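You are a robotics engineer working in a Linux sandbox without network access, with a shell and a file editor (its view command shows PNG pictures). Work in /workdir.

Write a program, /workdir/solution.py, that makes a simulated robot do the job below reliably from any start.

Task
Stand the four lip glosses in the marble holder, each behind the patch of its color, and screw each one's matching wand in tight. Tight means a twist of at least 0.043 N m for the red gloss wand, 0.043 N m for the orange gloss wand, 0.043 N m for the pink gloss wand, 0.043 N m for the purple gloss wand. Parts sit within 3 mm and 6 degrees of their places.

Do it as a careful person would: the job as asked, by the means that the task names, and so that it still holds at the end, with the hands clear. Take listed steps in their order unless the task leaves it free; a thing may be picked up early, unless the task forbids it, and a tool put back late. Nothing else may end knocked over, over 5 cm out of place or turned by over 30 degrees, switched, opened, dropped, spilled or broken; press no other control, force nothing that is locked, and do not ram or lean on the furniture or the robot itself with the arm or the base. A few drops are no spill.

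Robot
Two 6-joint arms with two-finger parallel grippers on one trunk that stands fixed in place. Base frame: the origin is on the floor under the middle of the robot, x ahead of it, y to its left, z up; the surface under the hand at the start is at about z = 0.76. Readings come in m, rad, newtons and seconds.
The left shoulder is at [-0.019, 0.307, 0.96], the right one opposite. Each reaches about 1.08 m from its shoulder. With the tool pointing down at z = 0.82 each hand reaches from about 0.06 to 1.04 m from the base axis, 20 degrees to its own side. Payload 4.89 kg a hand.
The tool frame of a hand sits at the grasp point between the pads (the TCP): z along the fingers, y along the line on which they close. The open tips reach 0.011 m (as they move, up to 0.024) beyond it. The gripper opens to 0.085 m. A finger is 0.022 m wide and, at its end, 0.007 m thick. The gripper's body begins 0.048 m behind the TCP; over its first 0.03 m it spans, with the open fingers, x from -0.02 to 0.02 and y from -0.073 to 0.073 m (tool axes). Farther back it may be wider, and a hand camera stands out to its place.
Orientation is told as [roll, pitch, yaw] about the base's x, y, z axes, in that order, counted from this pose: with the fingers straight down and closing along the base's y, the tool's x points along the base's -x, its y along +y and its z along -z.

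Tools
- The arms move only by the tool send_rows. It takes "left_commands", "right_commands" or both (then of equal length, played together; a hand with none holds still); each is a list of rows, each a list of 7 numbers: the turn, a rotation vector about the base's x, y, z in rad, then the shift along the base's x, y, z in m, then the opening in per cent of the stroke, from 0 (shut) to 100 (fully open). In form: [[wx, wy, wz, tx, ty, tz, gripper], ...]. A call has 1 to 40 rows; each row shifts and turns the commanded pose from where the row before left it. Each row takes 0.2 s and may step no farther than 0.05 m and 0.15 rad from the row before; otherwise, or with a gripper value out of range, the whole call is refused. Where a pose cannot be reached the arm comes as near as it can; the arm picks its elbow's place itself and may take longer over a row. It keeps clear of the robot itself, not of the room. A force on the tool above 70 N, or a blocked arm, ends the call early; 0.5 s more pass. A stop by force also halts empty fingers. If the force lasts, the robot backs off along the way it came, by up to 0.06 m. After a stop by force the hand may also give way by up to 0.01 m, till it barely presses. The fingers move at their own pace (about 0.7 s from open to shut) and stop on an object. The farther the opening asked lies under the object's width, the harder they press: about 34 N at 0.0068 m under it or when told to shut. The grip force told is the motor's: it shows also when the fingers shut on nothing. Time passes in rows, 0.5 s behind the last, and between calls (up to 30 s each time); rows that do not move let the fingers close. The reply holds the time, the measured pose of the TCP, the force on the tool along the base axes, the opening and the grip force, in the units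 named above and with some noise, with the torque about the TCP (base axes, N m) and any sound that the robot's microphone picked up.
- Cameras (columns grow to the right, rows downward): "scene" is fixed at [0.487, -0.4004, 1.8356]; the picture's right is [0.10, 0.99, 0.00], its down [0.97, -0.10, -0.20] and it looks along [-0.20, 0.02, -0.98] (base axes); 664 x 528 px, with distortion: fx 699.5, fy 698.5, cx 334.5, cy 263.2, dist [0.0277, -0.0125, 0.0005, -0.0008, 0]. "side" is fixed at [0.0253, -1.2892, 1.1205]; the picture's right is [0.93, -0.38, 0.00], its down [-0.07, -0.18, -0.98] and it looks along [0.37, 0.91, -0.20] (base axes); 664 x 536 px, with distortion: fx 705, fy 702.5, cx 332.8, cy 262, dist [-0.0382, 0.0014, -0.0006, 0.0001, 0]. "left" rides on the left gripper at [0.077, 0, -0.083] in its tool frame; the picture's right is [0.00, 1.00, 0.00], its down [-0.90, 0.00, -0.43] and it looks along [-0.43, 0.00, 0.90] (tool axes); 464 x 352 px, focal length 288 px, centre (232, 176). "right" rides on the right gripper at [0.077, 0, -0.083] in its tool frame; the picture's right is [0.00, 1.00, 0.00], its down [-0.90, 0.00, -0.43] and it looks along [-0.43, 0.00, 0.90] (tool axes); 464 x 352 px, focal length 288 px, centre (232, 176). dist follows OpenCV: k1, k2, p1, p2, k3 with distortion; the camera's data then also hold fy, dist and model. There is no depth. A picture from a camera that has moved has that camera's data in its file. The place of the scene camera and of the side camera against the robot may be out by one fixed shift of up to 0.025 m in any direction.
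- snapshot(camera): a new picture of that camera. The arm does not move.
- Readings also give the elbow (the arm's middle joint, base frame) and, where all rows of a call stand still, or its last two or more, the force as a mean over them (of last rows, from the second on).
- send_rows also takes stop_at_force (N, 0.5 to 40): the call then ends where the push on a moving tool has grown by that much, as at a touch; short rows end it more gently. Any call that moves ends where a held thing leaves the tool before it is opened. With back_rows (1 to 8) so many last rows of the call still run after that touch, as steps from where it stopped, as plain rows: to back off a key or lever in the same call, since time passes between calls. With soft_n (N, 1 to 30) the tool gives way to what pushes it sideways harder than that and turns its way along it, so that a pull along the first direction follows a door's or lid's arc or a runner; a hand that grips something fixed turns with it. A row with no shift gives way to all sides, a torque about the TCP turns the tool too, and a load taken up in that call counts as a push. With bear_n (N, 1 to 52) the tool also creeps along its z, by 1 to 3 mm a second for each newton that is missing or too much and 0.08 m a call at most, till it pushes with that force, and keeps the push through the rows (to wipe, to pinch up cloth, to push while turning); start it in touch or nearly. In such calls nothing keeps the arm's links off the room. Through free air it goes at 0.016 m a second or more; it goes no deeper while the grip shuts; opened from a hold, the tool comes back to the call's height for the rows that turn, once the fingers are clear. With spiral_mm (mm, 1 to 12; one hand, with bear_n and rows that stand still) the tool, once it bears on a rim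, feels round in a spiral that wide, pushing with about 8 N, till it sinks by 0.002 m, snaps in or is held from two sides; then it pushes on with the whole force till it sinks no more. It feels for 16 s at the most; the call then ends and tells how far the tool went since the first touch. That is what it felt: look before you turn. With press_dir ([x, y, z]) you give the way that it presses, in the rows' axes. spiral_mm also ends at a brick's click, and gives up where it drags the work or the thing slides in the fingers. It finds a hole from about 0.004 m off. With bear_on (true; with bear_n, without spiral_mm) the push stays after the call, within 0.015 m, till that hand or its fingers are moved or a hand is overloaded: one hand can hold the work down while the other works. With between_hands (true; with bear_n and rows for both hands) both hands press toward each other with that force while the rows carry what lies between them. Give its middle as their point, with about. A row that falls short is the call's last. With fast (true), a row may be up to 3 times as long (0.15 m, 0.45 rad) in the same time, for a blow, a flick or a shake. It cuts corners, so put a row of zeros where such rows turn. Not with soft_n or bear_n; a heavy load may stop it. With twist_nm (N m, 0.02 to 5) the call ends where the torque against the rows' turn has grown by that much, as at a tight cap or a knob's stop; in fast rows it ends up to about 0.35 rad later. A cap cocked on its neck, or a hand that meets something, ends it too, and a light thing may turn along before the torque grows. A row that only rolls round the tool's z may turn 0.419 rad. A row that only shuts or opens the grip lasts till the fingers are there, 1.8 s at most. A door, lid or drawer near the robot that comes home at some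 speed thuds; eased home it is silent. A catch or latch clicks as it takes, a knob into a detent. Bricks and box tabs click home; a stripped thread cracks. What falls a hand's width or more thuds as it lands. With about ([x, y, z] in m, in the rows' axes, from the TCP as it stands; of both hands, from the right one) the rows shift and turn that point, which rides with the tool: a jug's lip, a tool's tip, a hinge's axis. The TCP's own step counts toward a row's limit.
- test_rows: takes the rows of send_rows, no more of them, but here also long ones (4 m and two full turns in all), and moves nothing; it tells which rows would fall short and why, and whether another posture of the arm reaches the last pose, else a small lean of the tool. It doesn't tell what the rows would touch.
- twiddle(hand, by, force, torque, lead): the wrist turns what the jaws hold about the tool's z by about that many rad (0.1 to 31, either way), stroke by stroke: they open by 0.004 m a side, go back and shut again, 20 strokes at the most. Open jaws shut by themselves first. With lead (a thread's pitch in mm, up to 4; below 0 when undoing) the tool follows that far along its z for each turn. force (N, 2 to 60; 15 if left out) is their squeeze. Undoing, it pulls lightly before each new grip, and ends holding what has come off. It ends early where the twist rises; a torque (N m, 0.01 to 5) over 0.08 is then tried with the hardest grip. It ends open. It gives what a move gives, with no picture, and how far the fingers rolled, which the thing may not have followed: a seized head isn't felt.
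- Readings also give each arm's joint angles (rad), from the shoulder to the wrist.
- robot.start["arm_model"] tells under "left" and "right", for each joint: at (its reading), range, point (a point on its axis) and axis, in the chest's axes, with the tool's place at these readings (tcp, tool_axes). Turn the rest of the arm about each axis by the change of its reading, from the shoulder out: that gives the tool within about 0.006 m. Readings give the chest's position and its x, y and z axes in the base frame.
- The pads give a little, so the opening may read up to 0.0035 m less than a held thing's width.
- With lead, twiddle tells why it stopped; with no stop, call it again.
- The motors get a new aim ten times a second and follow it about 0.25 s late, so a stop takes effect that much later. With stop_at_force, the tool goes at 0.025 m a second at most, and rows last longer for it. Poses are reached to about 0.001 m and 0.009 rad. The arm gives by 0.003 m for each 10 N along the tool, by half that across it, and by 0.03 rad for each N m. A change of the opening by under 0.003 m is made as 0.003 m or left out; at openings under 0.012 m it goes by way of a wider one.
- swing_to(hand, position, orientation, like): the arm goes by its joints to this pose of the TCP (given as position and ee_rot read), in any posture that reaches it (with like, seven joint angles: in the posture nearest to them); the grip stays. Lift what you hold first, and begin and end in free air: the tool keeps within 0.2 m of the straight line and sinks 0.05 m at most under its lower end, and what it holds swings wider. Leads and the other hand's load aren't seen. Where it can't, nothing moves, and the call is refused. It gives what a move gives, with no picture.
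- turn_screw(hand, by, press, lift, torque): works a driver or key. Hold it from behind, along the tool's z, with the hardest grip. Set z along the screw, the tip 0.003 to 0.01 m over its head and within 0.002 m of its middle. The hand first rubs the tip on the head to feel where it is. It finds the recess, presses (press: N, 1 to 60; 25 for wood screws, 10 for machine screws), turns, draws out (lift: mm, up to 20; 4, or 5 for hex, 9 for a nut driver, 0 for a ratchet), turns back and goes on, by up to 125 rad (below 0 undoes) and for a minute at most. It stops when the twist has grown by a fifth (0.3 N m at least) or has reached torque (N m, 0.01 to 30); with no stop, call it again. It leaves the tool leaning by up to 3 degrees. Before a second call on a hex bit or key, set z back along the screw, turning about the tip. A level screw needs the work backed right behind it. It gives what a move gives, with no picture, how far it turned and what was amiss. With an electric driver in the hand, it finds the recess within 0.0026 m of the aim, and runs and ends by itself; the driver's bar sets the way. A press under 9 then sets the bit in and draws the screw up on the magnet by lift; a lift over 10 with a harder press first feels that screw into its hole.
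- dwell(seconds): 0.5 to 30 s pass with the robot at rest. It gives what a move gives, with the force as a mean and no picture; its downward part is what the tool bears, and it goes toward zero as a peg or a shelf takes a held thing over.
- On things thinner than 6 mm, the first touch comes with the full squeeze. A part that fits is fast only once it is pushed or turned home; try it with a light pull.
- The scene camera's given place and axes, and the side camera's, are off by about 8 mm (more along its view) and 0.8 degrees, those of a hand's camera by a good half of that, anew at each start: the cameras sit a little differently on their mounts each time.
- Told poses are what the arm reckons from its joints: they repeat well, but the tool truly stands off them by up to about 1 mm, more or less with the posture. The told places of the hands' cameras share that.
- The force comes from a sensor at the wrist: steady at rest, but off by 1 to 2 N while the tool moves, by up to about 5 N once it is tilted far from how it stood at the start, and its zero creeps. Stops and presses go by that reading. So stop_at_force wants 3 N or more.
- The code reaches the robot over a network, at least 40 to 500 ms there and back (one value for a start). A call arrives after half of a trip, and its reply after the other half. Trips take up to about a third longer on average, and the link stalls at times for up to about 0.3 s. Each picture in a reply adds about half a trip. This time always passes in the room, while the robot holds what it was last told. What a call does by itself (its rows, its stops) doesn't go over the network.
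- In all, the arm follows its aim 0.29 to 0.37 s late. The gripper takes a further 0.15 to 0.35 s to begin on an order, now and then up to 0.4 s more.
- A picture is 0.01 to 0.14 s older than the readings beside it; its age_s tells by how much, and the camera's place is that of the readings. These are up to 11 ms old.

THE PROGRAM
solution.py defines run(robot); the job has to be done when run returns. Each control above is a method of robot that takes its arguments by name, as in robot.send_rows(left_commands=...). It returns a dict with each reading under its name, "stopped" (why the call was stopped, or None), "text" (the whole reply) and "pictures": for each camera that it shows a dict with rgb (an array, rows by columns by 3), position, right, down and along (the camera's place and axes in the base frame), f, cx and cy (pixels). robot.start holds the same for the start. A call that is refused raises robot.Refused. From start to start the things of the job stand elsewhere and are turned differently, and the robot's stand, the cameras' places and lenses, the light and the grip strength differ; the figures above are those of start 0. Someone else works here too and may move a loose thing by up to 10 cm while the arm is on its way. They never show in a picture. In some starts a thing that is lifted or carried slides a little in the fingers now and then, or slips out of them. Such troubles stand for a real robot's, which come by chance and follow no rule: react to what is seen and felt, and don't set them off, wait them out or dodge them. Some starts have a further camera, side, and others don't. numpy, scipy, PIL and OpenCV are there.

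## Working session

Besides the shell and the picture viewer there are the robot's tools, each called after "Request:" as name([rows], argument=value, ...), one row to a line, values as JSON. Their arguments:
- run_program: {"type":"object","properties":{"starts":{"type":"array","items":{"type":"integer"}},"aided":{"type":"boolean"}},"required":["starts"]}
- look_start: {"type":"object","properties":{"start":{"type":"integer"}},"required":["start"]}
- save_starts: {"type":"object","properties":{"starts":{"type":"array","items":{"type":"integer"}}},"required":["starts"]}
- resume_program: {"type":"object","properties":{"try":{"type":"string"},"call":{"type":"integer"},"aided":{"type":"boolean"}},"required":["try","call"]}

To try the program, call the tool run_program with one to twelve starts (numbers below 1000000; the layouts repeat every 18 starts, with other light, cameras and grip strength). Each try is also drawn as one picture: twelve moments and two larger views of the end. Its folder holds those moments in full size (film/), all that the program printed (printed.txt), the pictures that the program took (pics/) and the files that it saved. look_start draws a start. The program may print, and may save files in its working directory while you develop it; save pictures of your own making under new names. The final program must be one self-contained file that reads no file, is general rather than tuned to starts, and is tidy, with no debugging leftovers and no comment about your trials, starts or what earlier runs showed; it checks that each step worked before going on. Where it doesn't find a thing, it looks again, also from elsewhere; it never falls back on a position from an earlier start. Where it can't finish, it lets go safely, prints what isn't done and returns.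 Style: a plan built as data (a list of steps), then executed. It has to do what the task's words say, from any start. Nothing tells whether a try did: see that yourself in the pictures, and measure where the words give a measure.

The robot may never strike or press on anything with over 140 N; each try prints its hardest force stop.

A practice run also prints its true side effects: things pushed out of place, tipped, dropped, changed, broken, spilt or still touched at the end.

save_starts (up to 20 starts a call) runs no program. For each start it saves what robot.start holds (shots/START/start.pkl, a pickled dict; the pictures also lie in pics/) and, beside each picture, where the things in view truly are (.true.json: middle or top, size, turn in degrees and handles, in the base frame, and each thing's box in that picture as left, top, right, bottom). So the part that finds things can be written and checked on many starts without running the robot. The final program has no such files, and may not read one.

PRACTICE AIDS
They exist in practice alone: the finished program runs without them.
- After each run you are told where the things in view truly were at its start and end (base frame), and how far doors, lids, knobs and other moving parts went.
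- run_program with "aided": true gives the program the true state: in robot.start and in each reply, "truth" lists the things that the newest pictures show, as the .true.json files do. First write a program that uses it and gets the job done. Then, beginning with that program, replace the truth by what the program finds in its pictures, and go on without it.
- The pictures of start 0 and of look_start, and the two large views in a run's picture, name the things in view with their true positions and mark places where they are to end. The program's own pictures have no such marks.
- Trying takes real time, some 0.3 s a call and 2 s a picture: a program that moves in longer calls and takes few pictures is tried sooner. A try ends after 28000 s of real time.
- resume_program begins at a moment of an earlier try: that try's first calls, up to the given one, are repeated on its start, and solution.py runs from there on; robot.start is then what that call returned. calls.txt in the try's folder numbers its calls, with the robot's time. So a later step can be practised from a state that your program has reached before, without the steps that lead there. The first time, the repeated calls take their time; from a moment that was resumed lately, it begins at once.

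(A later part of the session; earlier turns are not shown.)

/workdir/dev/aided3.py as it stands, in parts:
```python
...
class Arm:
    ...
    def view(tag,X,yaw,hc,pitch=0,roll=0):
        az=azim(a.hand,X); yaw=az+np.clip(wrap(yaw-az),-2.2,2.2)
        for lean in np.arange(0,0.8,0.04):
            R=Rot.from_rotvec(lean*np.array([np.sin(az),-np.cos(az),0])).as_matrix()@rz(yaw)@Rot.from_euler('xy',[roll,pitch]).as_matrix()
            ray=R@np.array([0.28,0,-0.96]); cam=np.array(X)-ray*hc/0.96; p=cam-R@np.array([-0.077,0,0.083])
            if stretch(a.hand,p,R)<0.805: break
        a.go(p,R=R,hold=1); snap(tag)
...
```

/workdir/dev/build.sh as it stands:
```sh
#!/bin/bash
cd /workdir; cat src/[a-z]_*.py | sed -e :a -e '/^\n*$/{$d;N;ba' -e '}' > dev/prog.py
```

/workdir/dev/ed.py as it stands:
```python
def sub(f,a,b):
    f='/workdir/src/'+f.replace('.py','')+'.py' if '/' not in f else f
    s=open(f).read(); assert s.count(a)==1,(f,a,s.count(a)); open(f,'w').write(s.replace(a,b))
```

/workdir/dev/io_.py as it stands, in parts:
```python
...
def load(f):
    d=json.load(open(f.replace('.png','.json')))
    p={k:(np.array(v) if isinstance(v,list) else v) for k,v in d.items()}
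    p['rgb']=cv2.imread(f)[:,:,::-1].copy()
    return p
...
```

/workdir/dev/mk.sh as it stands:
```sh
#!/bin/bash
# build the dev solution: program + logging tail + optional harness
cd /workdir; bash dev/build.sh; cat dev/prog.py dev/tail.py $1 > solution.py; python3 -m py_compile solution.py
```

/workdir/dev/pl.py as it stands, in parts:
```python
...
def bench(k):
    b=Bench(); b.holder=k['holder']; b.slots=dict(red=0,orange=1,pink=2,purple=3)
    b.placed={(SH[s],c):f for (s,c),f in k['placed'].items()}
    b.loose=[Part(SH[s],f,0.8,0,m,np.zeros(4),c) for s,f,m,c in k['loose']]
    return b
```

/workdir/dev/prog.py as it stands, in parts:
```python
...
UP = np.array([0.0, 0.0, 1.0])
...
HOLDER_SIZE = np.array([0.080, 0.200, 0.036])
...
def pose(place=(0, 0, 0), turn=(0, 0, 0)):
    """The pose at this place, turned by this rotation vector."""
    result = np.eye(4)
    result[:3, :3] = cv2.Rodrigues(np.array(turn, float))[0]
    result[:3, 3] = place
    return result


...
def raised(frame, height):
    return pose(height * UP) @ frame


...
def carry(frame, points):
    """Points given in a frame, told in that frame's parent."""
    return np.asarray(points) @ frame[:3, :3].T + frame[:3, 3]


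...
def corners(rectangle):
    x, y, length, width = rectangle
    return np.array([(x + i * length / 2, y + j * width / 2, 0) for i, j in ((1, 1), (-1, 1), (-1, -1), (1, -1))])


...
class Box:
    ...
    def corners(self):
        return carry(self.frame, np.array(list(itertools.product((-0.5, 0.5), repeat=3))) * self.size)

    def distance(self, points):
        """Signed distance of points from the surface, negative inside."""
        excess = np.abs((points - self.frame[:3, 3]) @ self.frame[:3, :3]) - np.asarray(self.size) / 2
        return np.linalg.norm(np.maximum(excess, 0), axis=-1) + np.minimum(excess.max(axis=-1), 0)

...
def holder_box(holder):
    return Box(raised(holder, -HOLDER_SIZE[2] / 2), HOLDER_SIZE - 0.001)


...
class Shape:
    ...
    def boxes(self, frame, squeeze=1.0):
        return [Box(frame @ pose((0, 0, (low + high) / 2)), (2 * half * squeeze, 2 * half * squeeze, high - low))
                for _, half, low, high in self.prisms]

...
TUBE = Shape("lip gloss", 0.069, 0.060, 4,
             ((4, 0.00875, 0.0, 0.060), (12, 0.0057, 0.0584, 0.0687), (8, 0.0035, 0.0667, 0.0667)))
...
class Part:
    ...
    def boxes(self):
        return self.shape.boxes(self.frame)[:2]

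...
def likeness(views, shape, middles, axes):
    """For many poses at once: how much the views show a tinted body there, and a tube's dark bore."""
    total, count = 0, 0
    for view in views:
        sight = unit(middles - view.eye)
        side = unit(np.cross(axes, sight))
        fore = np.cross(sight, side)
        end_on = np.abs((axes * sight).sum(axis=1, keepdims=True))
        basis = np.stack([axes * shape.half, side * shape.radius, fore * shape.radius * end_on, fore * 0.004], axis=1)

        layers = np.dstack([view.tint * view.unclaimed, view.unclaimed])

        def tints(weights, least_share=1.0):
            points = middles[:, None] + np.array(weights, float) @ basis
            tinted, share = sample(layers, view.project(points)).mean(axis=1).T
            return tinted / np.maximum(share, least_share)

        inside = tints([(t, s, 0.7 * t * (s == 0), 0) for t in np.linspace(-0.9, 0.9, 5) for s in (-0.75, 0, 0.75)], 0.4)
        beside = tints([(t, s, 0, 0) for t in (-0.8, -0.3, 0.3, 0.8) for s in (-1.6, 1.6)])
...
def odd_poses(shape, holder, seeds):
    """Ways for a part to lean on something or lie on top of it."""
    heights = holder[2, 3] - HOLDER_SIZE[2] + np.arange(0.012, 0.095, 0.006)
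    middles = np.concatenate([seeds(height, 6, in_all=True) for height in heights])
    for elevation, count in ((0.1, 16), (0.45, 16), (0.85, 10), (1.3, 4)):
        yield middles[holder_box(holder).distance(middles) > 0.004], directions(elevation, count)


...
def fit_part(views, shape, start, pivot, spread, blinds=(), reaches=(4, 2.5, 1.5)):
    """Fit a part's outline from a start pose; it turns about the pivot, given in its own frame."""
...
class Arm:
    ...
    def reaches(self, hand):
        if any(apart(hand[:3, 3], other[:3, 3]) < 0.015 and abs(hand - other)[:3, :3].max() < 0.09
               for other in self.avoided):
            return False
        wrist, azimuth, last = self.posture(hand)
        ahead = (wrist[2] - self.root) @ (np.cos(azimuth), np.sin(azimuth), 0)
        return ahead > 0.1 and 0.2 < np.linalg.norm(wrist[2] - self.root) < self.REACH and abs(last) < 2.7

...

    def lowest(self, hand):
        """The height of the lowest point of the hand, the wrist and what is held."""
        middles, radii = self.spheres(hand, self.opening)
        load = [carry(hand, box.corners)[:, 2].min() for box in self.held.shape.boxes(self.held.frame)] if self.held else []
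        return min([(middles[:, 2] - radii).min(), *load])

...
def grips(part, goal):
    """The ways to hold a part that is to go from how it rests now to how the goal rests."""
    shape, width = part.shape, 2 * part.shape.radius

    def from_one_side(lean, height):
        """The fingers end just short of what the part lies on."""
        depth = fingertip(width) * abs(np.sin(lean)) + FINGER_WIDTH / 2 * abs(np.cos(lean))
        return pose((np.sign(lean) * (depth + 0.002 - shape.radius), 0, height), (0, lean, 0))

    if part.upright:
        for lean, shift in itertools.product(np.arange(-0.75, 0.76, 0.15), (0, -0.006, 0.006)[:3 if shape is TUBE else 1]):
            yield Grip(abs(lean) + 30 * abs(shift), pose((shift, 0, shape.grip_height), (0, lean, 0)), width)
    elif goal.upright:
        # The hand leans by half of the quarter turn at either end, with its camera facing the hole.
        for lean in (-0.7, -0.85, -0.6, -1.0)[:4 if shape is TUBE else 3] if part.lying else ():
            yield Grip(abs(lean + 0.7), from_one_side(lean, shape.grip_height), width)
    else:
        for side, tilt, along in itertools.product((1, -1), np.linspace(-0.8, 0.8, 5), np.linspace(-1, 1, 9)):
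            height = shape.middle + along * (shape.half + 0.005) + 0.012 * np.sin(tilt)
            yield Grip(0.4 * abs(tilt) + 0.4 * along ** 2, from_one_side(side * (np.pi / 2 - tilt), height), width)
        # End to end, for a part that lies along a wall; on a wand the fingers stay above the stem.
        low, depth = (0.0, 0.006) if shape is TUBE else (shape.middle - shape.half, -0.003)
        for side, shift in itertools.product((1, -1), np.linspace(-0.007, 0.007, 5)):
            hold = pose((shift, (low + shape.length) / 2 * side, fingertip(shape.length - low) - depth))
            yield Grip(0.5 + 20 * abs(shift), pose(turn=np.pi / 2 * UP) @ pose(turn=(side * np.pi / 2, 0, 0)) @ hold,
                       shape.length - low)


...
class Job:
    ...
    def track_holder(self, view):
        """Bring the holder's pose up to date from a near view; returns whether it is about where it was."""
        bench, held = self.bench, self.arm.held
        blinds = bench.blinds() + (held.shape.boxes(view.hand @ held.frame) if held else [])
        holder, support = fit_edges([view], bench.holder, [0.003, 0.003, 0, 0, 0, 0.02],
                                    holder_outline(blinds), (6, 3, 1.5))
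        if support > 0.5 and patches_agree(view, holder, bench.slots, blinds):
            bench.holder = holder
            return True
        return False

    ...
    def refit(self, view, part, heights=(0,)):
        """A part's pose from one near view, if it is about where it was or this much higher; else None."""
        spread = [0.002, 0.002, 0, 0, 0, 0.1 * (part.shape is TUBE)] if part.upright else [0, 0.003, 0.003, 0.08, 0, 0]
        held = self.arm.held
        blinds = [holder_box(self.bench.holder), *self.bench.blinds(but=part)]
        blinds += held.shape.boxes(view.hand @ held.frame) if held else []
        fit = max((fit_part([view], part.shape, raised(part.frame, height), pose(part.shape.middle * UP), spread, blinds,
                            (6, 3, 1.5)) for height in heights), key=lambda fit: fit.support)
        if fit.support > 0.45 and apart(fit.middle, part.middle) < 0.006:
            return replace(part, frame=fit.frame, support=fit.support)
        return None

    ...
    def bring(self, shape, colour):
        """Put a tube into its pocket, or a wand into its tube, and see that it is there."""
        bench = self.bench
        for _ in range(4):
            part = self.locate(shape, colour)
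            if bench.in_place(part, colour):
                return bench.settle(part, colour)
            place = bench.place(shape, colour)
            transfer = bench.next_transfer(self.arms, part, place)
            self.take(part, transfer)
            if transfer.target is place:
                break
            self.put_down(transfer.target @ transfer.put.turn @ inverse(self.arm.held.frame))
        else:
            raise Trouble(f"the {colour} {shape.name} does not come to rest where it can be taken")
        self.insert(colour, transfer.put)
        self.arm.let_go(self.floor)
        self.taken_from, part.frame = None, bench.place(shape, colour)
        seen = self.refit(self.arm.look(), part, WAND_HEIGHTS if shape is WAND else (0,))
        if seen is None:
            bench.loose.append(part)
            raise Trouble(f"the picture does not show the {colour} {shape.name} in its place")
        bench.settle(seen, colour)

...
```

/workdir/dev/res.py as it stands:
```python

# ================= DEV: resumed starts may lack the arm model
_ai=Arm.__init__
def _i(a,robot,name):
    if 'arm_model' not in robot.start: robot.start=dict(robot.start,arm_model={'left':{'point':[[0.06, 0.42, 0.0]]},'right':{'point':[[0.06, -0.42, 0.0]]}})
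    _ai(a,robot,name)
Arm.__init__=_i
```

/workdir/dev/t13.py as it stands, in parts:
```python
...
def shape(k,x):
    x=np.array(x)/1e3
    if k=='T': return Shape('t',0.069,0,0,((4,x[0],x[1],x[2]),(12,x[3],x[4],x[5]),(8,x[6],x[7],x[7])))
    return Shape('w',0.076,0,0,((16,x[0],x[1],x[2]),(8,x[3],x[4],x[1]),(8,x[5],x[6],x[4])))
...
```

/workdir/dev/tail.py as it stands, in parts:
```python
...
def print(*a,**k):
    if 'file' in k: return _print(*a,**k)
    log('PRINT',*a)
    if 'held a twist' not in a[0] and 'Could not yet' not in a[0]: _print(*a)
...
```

Request:
resume_program(try="021_start0", call=157, aided=true)

```text
start 0: the program ran to its end; ended at 548 s after 129 calls; force stops 0; side effects: none; picture: runs/022_start0/film.png
truly, at the start (base frame, m): red lip gloss middle [0.335, -0.418, 0.794], turned -49.0 degrees; orange lip gloss middle [0.362, -0.245, 0.794], turned -139.0 degrees; pink lip gloss middle [0.311, -0.26, 0.794], turned -93.0 degrees; purple lip gloss middle [0.4, -0.327, 0.794], turned -24.0 degrees; red gloss wand middle [0.42, -0.647, 0.808], turned -91.0 degrees; orange gloss wand middle [0.336, -0.644, 0.808], turned -91.0 degrees; pink gloss wand middle [0.462, -0.648, 0.808], turned -91.0 degrees; purple gloss wand middle [0.378, -0.645, 0.808], turned -91.0 degrees; wand block middle [0.399, -0.646, 0.786], turned -91.0 degrees; swatch card middle [0.565, -1.01, 0.76], turned -84.0 degrees; face cloth middle [0.692, -0.051, 0.763], its own corners [[0.549, 0.075, 0.764], [0.563, -0.184, 0.763], [0.826, -0.173, 0.763], [0.811, 0.086, 0.765]], 100% lying open
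truly, at the end (base frame, m): red lip gloss middle [0.454, -0.421, 0.804], turned -90.0 degrees; orange lip gloss middle [0.453, -0.467, 0.805], turned -180.0 degrees; pink lip gloss middle [0.454, -0.513, 0.805], turned -90.0 degrees; purple lip gloss middle [0.454, -0.559, 0.805], turned 0.0 degrees; red gloss wand middle [0.385, -0.385, 0.798], turned -153.0 degrees; orange gloss wand middle [0.336, -0.644, 0.808], turned -91.0 degrees; pink gloss wand middle [0.462, -0.648, 0.808], turned -91.0 degrees; purple gloss wand middle [0.378, -0.645, 0.808], turned -91.0 degrees; wand block middle [0.399, -0.646, 0.786], turned -91.0 degrees
truly, parts that move: silver hair clip arm turns from 0 (shut) to 24 (open) degrees: -0 at the start, -0 to -0 on the way, -0 at the end; gold hair clip arm turns from 0 (shut) to 24 (open) degrees: -0 at the start, -0 to -0 on the way, -0 at the end; black hair clip arm turns from 0 (shut) to 24 (open) degrees: -0 at the start, -0 to -0 on the way, -0 at the end; mirror light knob turns from 0 (shut) to 120 (open) degrees: 0 at the start, 0 to 0 on the way, 0 at the end
Not done: find the holder; look for the parts; stand the red lip gloss behind its patch; put the red gloss wand into its lip gloss; screw the red gloss wand in tight; stand the orange lip gloss behind its patch; put the orange gloss wand into its lip gloss; screw the orange gloss wand in tight; stand the pink lip gloss behind its patch; put the pink gloss wand into its lip gloss; screw the pink gloss wand in tight; stand the purple lip gloss behind its patch; put the purple gloss wand into its lip gloss; screw the purple gloss wand in tight; look the work over.
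```

```bash
cd /workdir; head -16 runs/022_start0/log.txt | cut -c1-170; grep -h "guess" runs/0{15,16,17,18,19,20,21}_*/log.txt | grep "#[12] " | awk '{print $2,$3,$5,$6}' | sed 's/c[0-9]*\] //; s/guess//' | awk '{printf "%s %s; ", $1,$2}'; echo;  for r in runs/0{18,19,20,21}_*; do echo -n "$r "; grep -h "guess" $r/log.txt | head -3 | sed 's/.*guess \([0-9.]*\).*/\1/' | tr '\n' ' '; echo; done
```

```text
[ 311.4 #1 c2] guess 0.45 [ 0.197 -0.359  0.796] 180.0 0.5s
[ 316.5 #2 c4] guess 0.58 [ 0.455 -0.461  0.796] 0.0 0.5s
[ 321.2 #3 c6] guess 0.6 [ 0.455 -0.461  0.796] 0.0 0.5s
[ 324.2 #4 c8] guess 0.39 [ 0.44  -0.503  0.796] 0.0 0.7s
[ 328.3 #5 c10] guess 0.59 [ 0.437 -0.494  0.796] 0.0 0.7s
[ 332.6 #6 c12] guess 0.33 [1.082 0.007 0.796] -45.0 0.6s
[ 336.6 #7 c14] guess 0.34 [ 0.449 -0.605  0.796] 15.0 0.7s
[ 336.6 #7 c14] !!!! TROUBLE no picture shows the holder
[ 336.6 #7 c14] PRINT Could not yet find the holder: no picture shows the holder.
[ 341.5 #8 c18] guess 0.45 [0.197 0.049 0.796] 180.0 0.5s
[ 345.5 #9 c20] guess 0.58 [ 0.455 -0.461  0.796] 0.0 0.5s
[ 350.3 #10 c22] guess 0.6 [ 0.455 -0.461  0.796] 0.0 0.5s
[ 353.2 #11 c24] guess 0.38 [ 0.44  -0.503  0.796] 0.0 0.5s
[ 357.2 #12 c26] guess 0.59 [ 0.437 -0.494  0.796] 0.0 0.6s
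[ 361.3 #13 c28] guess 0.35 [1.118 0.037 0.796] -45.0 0.6s
[ 365.4 #14 c30] guess 0.34 [ 0.449 -0.605  0.796] 15.0 0.5s
4.3 #1; 8.2 #2; 2.7 #1; 6.8 #2; 4.3 #1; 8.3 #2; 3.4 #1; 7.6 #2; 4.3 #1; 7.2 #2; 4.3 #1; 7.9 #2; 4.3 #1; 8.4 #2; 3.4 #1; 7.6 #2; 4.3 #1; 7.2 #2; 4.3 #1; 8.0 #2; 4.3 #1; 8.3 #2; 2.6 #1; 5.9 #2; 4.3 #1; 7.2 #2; 4.3 #1; 7.9 #2; 4.5 #1; 9.0 #2; 3.1 #1; 7.2 #2; 3.2 #1; 7.9 #2; 4.5 #1; 9.2 #2; 3.1 #1; 6.6 #2; 4.2 #1; 8.8 #2; 4.3 #1; 8.3 #2; 4.6 #1; 9.8 #2; 3.7 #1; 7.7 #2; 
runs/018_start1 0.85 0.86 
runs/018_start11 0.81 0.83 0.38 
runs/018_start5 0.84 0.86 0.5 
runs/018_start7 0.85 0.85 
runs/018_start8 0.8 0.84 
runs/019_start12 0.82 0.86 0.85 
runs/019_start13 0.86 0.86 
runs/019_start14 0.83 0.85 0.6 
runs/020_start15 0.82 0.87 
runs/021_start0 0.84 0.82 0.82 
runs/021_start1 0.85 0.86 
runs/021_start16 0.86 0.85 
runs/021_start17 0.82 0.81 
```

```bash
cd /workdir/dev; python3 - <<'E'
import pickle,numpy as np
for k in range(18):
    sc,h,T=pickle.load(open(f'/tmp/lay{k}.pkl','rb')); print(k,round(float(sc),2),np.round(h[:2,3],2),end=' | ')
E
python3 - <<'E'
from ed import sub
sub('g_job','if score > 0.62:','if score > 0.55:')
E
cd ..; bash dev/mk.sh dev/res.py
```

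```text
0 0.84 [ 0.46 -0.46] | 1 0.85 [ 0.46 -0.46] | 2 0.82 [0.75 0.05] | 3 0.82 [ 0.74 -0.13] | 4 0.85 [ 0.55 -0.49] | 5 0.84 [ 0.6  -0.45] | 6 0.85 [ 0.55 -0.49] | 7 0.85 [ 0.49 -0.49] | 8 0.8 [ 0.53 -0.5 ] | 9 0.85 [ 0.74 -0.08] | 10 0.85 [ 0.74 -0.13] | 11 0.81 [0.76 0.06] | 12 0.82 [ 0.62 -0.06] | 13 0.86 [ 0.76 -0.07] | 14 0.83 [ 0.54 -0.42] | 15 0.82 [ 0.78 -0.02] | 16 0.86 [ 0.48 -0.48] | 17 0.82 [ 0.78 -0.06] | 
```

Request:
resume_program(try="021_start0", call=157, aided=true)

```text
start 0: the program ran to its end; ended at 894 s after 188 calls; force stops 0; side effects: none; picture: runs/023_start0/film.png
truly, at the start (base frame, m): red lip gloss middle [0.335, -0.418, 0.794], turned -49.0 degrees; orange lip gloss middle [0.362, -0.245, 0.794], turned -139.0 degrees; pink lip gloss middle [0.311, -0.26, 0.794], turned -93.0 degrees; purple lip gloss middle [0.4, -0.327, 0.794], turned -24.0 degrees; red gloss wand middle [0.42, -0.647, 0.808], turned -91.0 degrees; orange gloss wand middle [0.336, -0.644, 0.808], turned -91.0 degrees; pink gloss wand middle [0.462, -0.648, 0.808], turned -91.0 degrees; purple gloss wand middle [0.378, -0.645, 0.808], turned -91.0 degrees; wand block middle [0.399, -0.646, 0.786], turned -91.0 degrees; swatch card middle [0.565, -1.01, 0.76], turned -84.0 degrees; face cloth middle [0.692, -0.051, 0.763], its own corners [[0.549, 0.075, 0.764], [0.563, -0.184, 0.763], [0.826, -0.173, 0.763], [0.811, 0.086, 0.765]], 100% lying open
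truly, at the end (base frame, m): red lip gloss middle [0.454, -0.422, 0.804], turned -90.0 degrees; orange lip gloss middle [0.454, -0.467, 0.805], turned -179.0 degrees; pink lip gloss middle [0.454, -0.513, 0.805], turned -90.0 degrees; purple lip gloss middle [0.454, -0.56, 0.804], turned 0.0 degrees; red gloss wand middle [0.454, -0.422, 0.826], turned 122.0 degrees; orange gloss wand middle [0.454, -0.467, 0.826], turned -124.0 degrees; pink gloss wand middle [0.454, -0.513, 0.826], turned -48.0 degrees; purple gloss wand middle [0.454, -0.56, 0.826], turned -45.0 degrees; wand block middle [0.399, -0.646, 0.786], turned -91.0 degrees
truly, parts that move: silver hair clip arm turns from 0 (shut) to 24 (open) degrees: -0 at the start, -0 to -0 on the way, -0 at the end; gold hair clip arm turns from 0 (shut) to 24 (open) degrees: -0 at the start, -0 to -0 on the way, -0 at the end; black hair clip arm turns from 0 (shut) to 24 (open) degrees: -0 at the start, -0 to -0 on the way, -0 at the end; mirror light knob turns from 0 (shut) to 120 (open) degrees: 0 at the start, 0 to 0 on the way, 0 at the end
All steps are done.
```

```bash
cd /workdir; bash dev/build.sh; awk 'length>120{print FILENAME":"FNR": "length": "$0}' src/*.py; python3 - <<'E'
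import ast,re,collections
s=open('/workdir/dev/prog.py').read(); t=ast.parse(s)
names=collections.Counter(re.findall(r'[A-Za-z_]\w*',s))
defs=[n.name for n in ast.walk(t) if isinstance(n,(ast.FunctionDef,ast.ClassDef))]
defs+=[x.id for n in ast.walk(t) if isinstance(n,ast.Assign) for tg in n.targets for x in ast.walk(tg) if isinstance(x,ast.Name)]
defs+=[x.attr for n in ast.walk(t) if isinstance(n,ast.Assign) for tg in n.targets for x in ast.walk(tg) if isinstance(x,ast.Attribute)]
defs+=[a.asname or a.name for n in ast.walk(t) if isinstance(n,(ast.Import,ast.ImportFrom)) for a in n.names]
print('once',sorted({d for d in defs if names[d]<2}))
for f in ast.walk(t):
    if isinstance(f,ast.FunctionDef):
        st={x.id for x in ast.walk(f) if isinstance(x,ast.Name) and isinstance(x.ctx,ast.Store)}|{a.arg for a in f.args.args}
        ld={x.id for x in ast.walk(f) if isinstance(x,ast.Name) and isinstance(x.ctx,ast.Load)}
        if st-ld-{'_','self'}: print(f.name,st-ld-{'_','self'})
E
wc -l dev/prog.py; grep -n "^$" -A1 dev/prog.py | grep -B1 "# ---" | head -3; grep -n -B3 "^# -----" dev/prog.py | cut -c1-60
```

```text
src/d_parts.py:126: 121:         inside = tints([(t, s, 0.7 * t * (s == 0), 0) for t in np.linspace(-0.9, 0.9, 5) for s in (-0.75, 0, 0.75)], 0.4)
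src/e_arm.py:78: 124:         load = [carry(hand, box.corners)[:, 2].min() for box in self.held.shape.boxes(self.held.frame)] if self.held else []
src/f_bench.py:146: 121:             if sight[2] < -0.5 and arm.reaches(hand) and all((box.distance(middles) > radii).all() for box in obstacles):
src/f_bench.py:218: 123:         for lean, shift in itertools.product(np.arange(-0.75, 0.76, 0.15), (0, -0.006, 0.006)[:3 if shape is TUBE else 1]):
src/g_job.py:118: 121:         fit = max((fit_part([view], part.shape, raised(part.frame, height), pose(part.shape.middle * UP), spread, blinds,
once ['run']
odd_poses {'shape'}
1520 dev/prog.py
50:
51-# ---------------------------------------------------------------------------------- geometry
--
48-    """A step did not go as planned; the text tells what 
49-
50-
51:# -------------------------------------------------------
--
141-    return boxes
142-
143-
144:# ------------------------------------------------------
--
301-    return unpack(scaled), support
302-
303-
304:# ------------------------------------------------------
--
374-            seen = np.median(label_colours(view, holder,
375-            votes += 1 if np.linalg.norm(chroma(view.cam
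376-    return votes >= 0
377:# ------------------------------------------------------
--
700-    return [part for part in parts if apart(part.middle,
701-
702-
703:# ------------------------------------------------------
--
842-        self.travel(pose(self.root + self.PARKING[self.n
843-
844-
845:# ------------------------------------------------------
--
1077-                       shape.length - low)
1078-
1079-
1080:# -----------------------------------------------------
--
1456-                self.taken_from = None
1457-
1458-
1459:# -----------------------------------------------------
```

```bash
cd /workdir/dev; printf '\n\n' >> ../src/c_holder.py; python3 - <<'E'
from ed import sub
sub('d_parts','''        inside = tints([(t, s, 0.7 * t * (s == 0), 0) for t in np.linspace(-0.9, 0.9, 5) for s in (-0.75, 0, 0.75)], 0.4)
''','''        body = [(t, s, 0.7 * t * (s == 0), 0) for t in np.linspace(-0.9, 0.9, 5) for s in (-0.75, 0, 0.75)]
        inside = tints(body, 0.4)
''')
sub('d_parts','''        basis = np.stack([axes * shape.half, side * shape.radius, fore * shape.radius * end_on, fore * 0.004], axis=1)

''','''        basis = np.stack([axes * shape.half, side * shape.radius, fore * shape.radius * end_on, fore * 0.004], axis=1)
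''')
sub('d_parts','''    heights = holder[2, 3] - HOLDER_SIZE[2] + np.arange(0.012, 0.095, 0.006)
''','''    heights = holder[2, 3] - HOLDER_SIZE[2] + shape.radius + np.arange(0.003, 0.086, 0.006)
''')
sub('e_arm','''        load = [carry(hand, box.corners)[:, 2].min() for box in self.held.shape.boxes(self.held.frame)] if self.held else []
        return min([(middles[:, 2] - radii).min(), *load])
''','''        return min([(middles[:, 2] - radii).min(), *(box.corners[:, 2].min() for box in self.load(hand))])
''')
sub('e_arm','''    def lowest(self, hand):
''','''    def load(self, hand):
        """Boxes round what is held, for the hand at this pose."""
        return self.held.shape.boxes(hand @ self.held.frame) if self.held else []

    def lowest(self, hand):
''')
sub('f_bench','''            if sight[2] < -0.5 and arm.reaches(hand) and all((box.distance(middles) > radii).all() for box in obstacles):
                return hand
''','''            clear = all((box.distance(middles) > radii).all() for box in obstacles)
            if clear and sight[2] < -0.5 and arm.reaches(hand):
                return hand
''')
sub('f_bench','''        for lean, shift in itertools.product(np.arange(-0.75, 0.76, 0.15), (0, -0.006, 0.006)[:3 if shape is TUBE else 1]):
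''','''        shifts = (0, -0.006, 0.006) if shape is TUBE else (0,)
        for lean, shift in itertools.product(np.arange(-0.75, 0.76, 0.15), shifts):
''')
sub('f_bench','''        for lean in (-0.7, -0.85, -0.6, -1.0)[:4 if shape is TUBE else 3] if part.lying else ():
''','''        leans = (-0.7, -0.85, -0.6, -1.0) if shape is TUBE else (-0.7, -0.85, -0.6)
        for lean in leans if part.lying else ():
''')
sub('g_job','''        bench, held = self.bench, self.arm.held
        blinds = bench.blinds() + (held.shape.boxes(view.hand @ held.frame) if held else [])
''','''        bench = self.bench
        blinds = bench.blinds() + self.arm.load(view.hand)
''')
sub('g_job','''        held = self.arm.held
        blinds = [holder_box(self.bench.holder), *self.bench.blinds(but=part)]
        blinds += held.shape.boxes(view.hand @ held.frame) if held else []
        fit = max((fit_part([view], part.shape, raised(part.frame, height), pose(part.shape.middle * UP), spread, blinds,
                            (6, 3, 1.5)) for height in heights), key=lambda fit: fit.support)
''','''        blinds = [holder_box(self.bench.holder), *self.bench.blinds(but=part), *self.arm.load(view.hand)]
        pivot = pose(part.shape.middle * UP)
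        fit = max((fit_part([view], part.shape, raised(part.frame, height), pivot, spread, blinds, (6, 3, 1.5))
                   for height in heights), key=lambda fit: fit.support)
''')
E
cd ..; bash dev/build.sh; awk 'length>120{print FILENAME":"FNR": "length": "$0}' src/*.py; cp dev/prog.py solution.py; python3 -m py_compile solution.py; grep -n "open(\|pickle\|truth\|start[0-9]" solution.py
```

```text
(no output)
```

```bash
cd /workdir; bash dev/mk.sh
```

```text
(no output)
```

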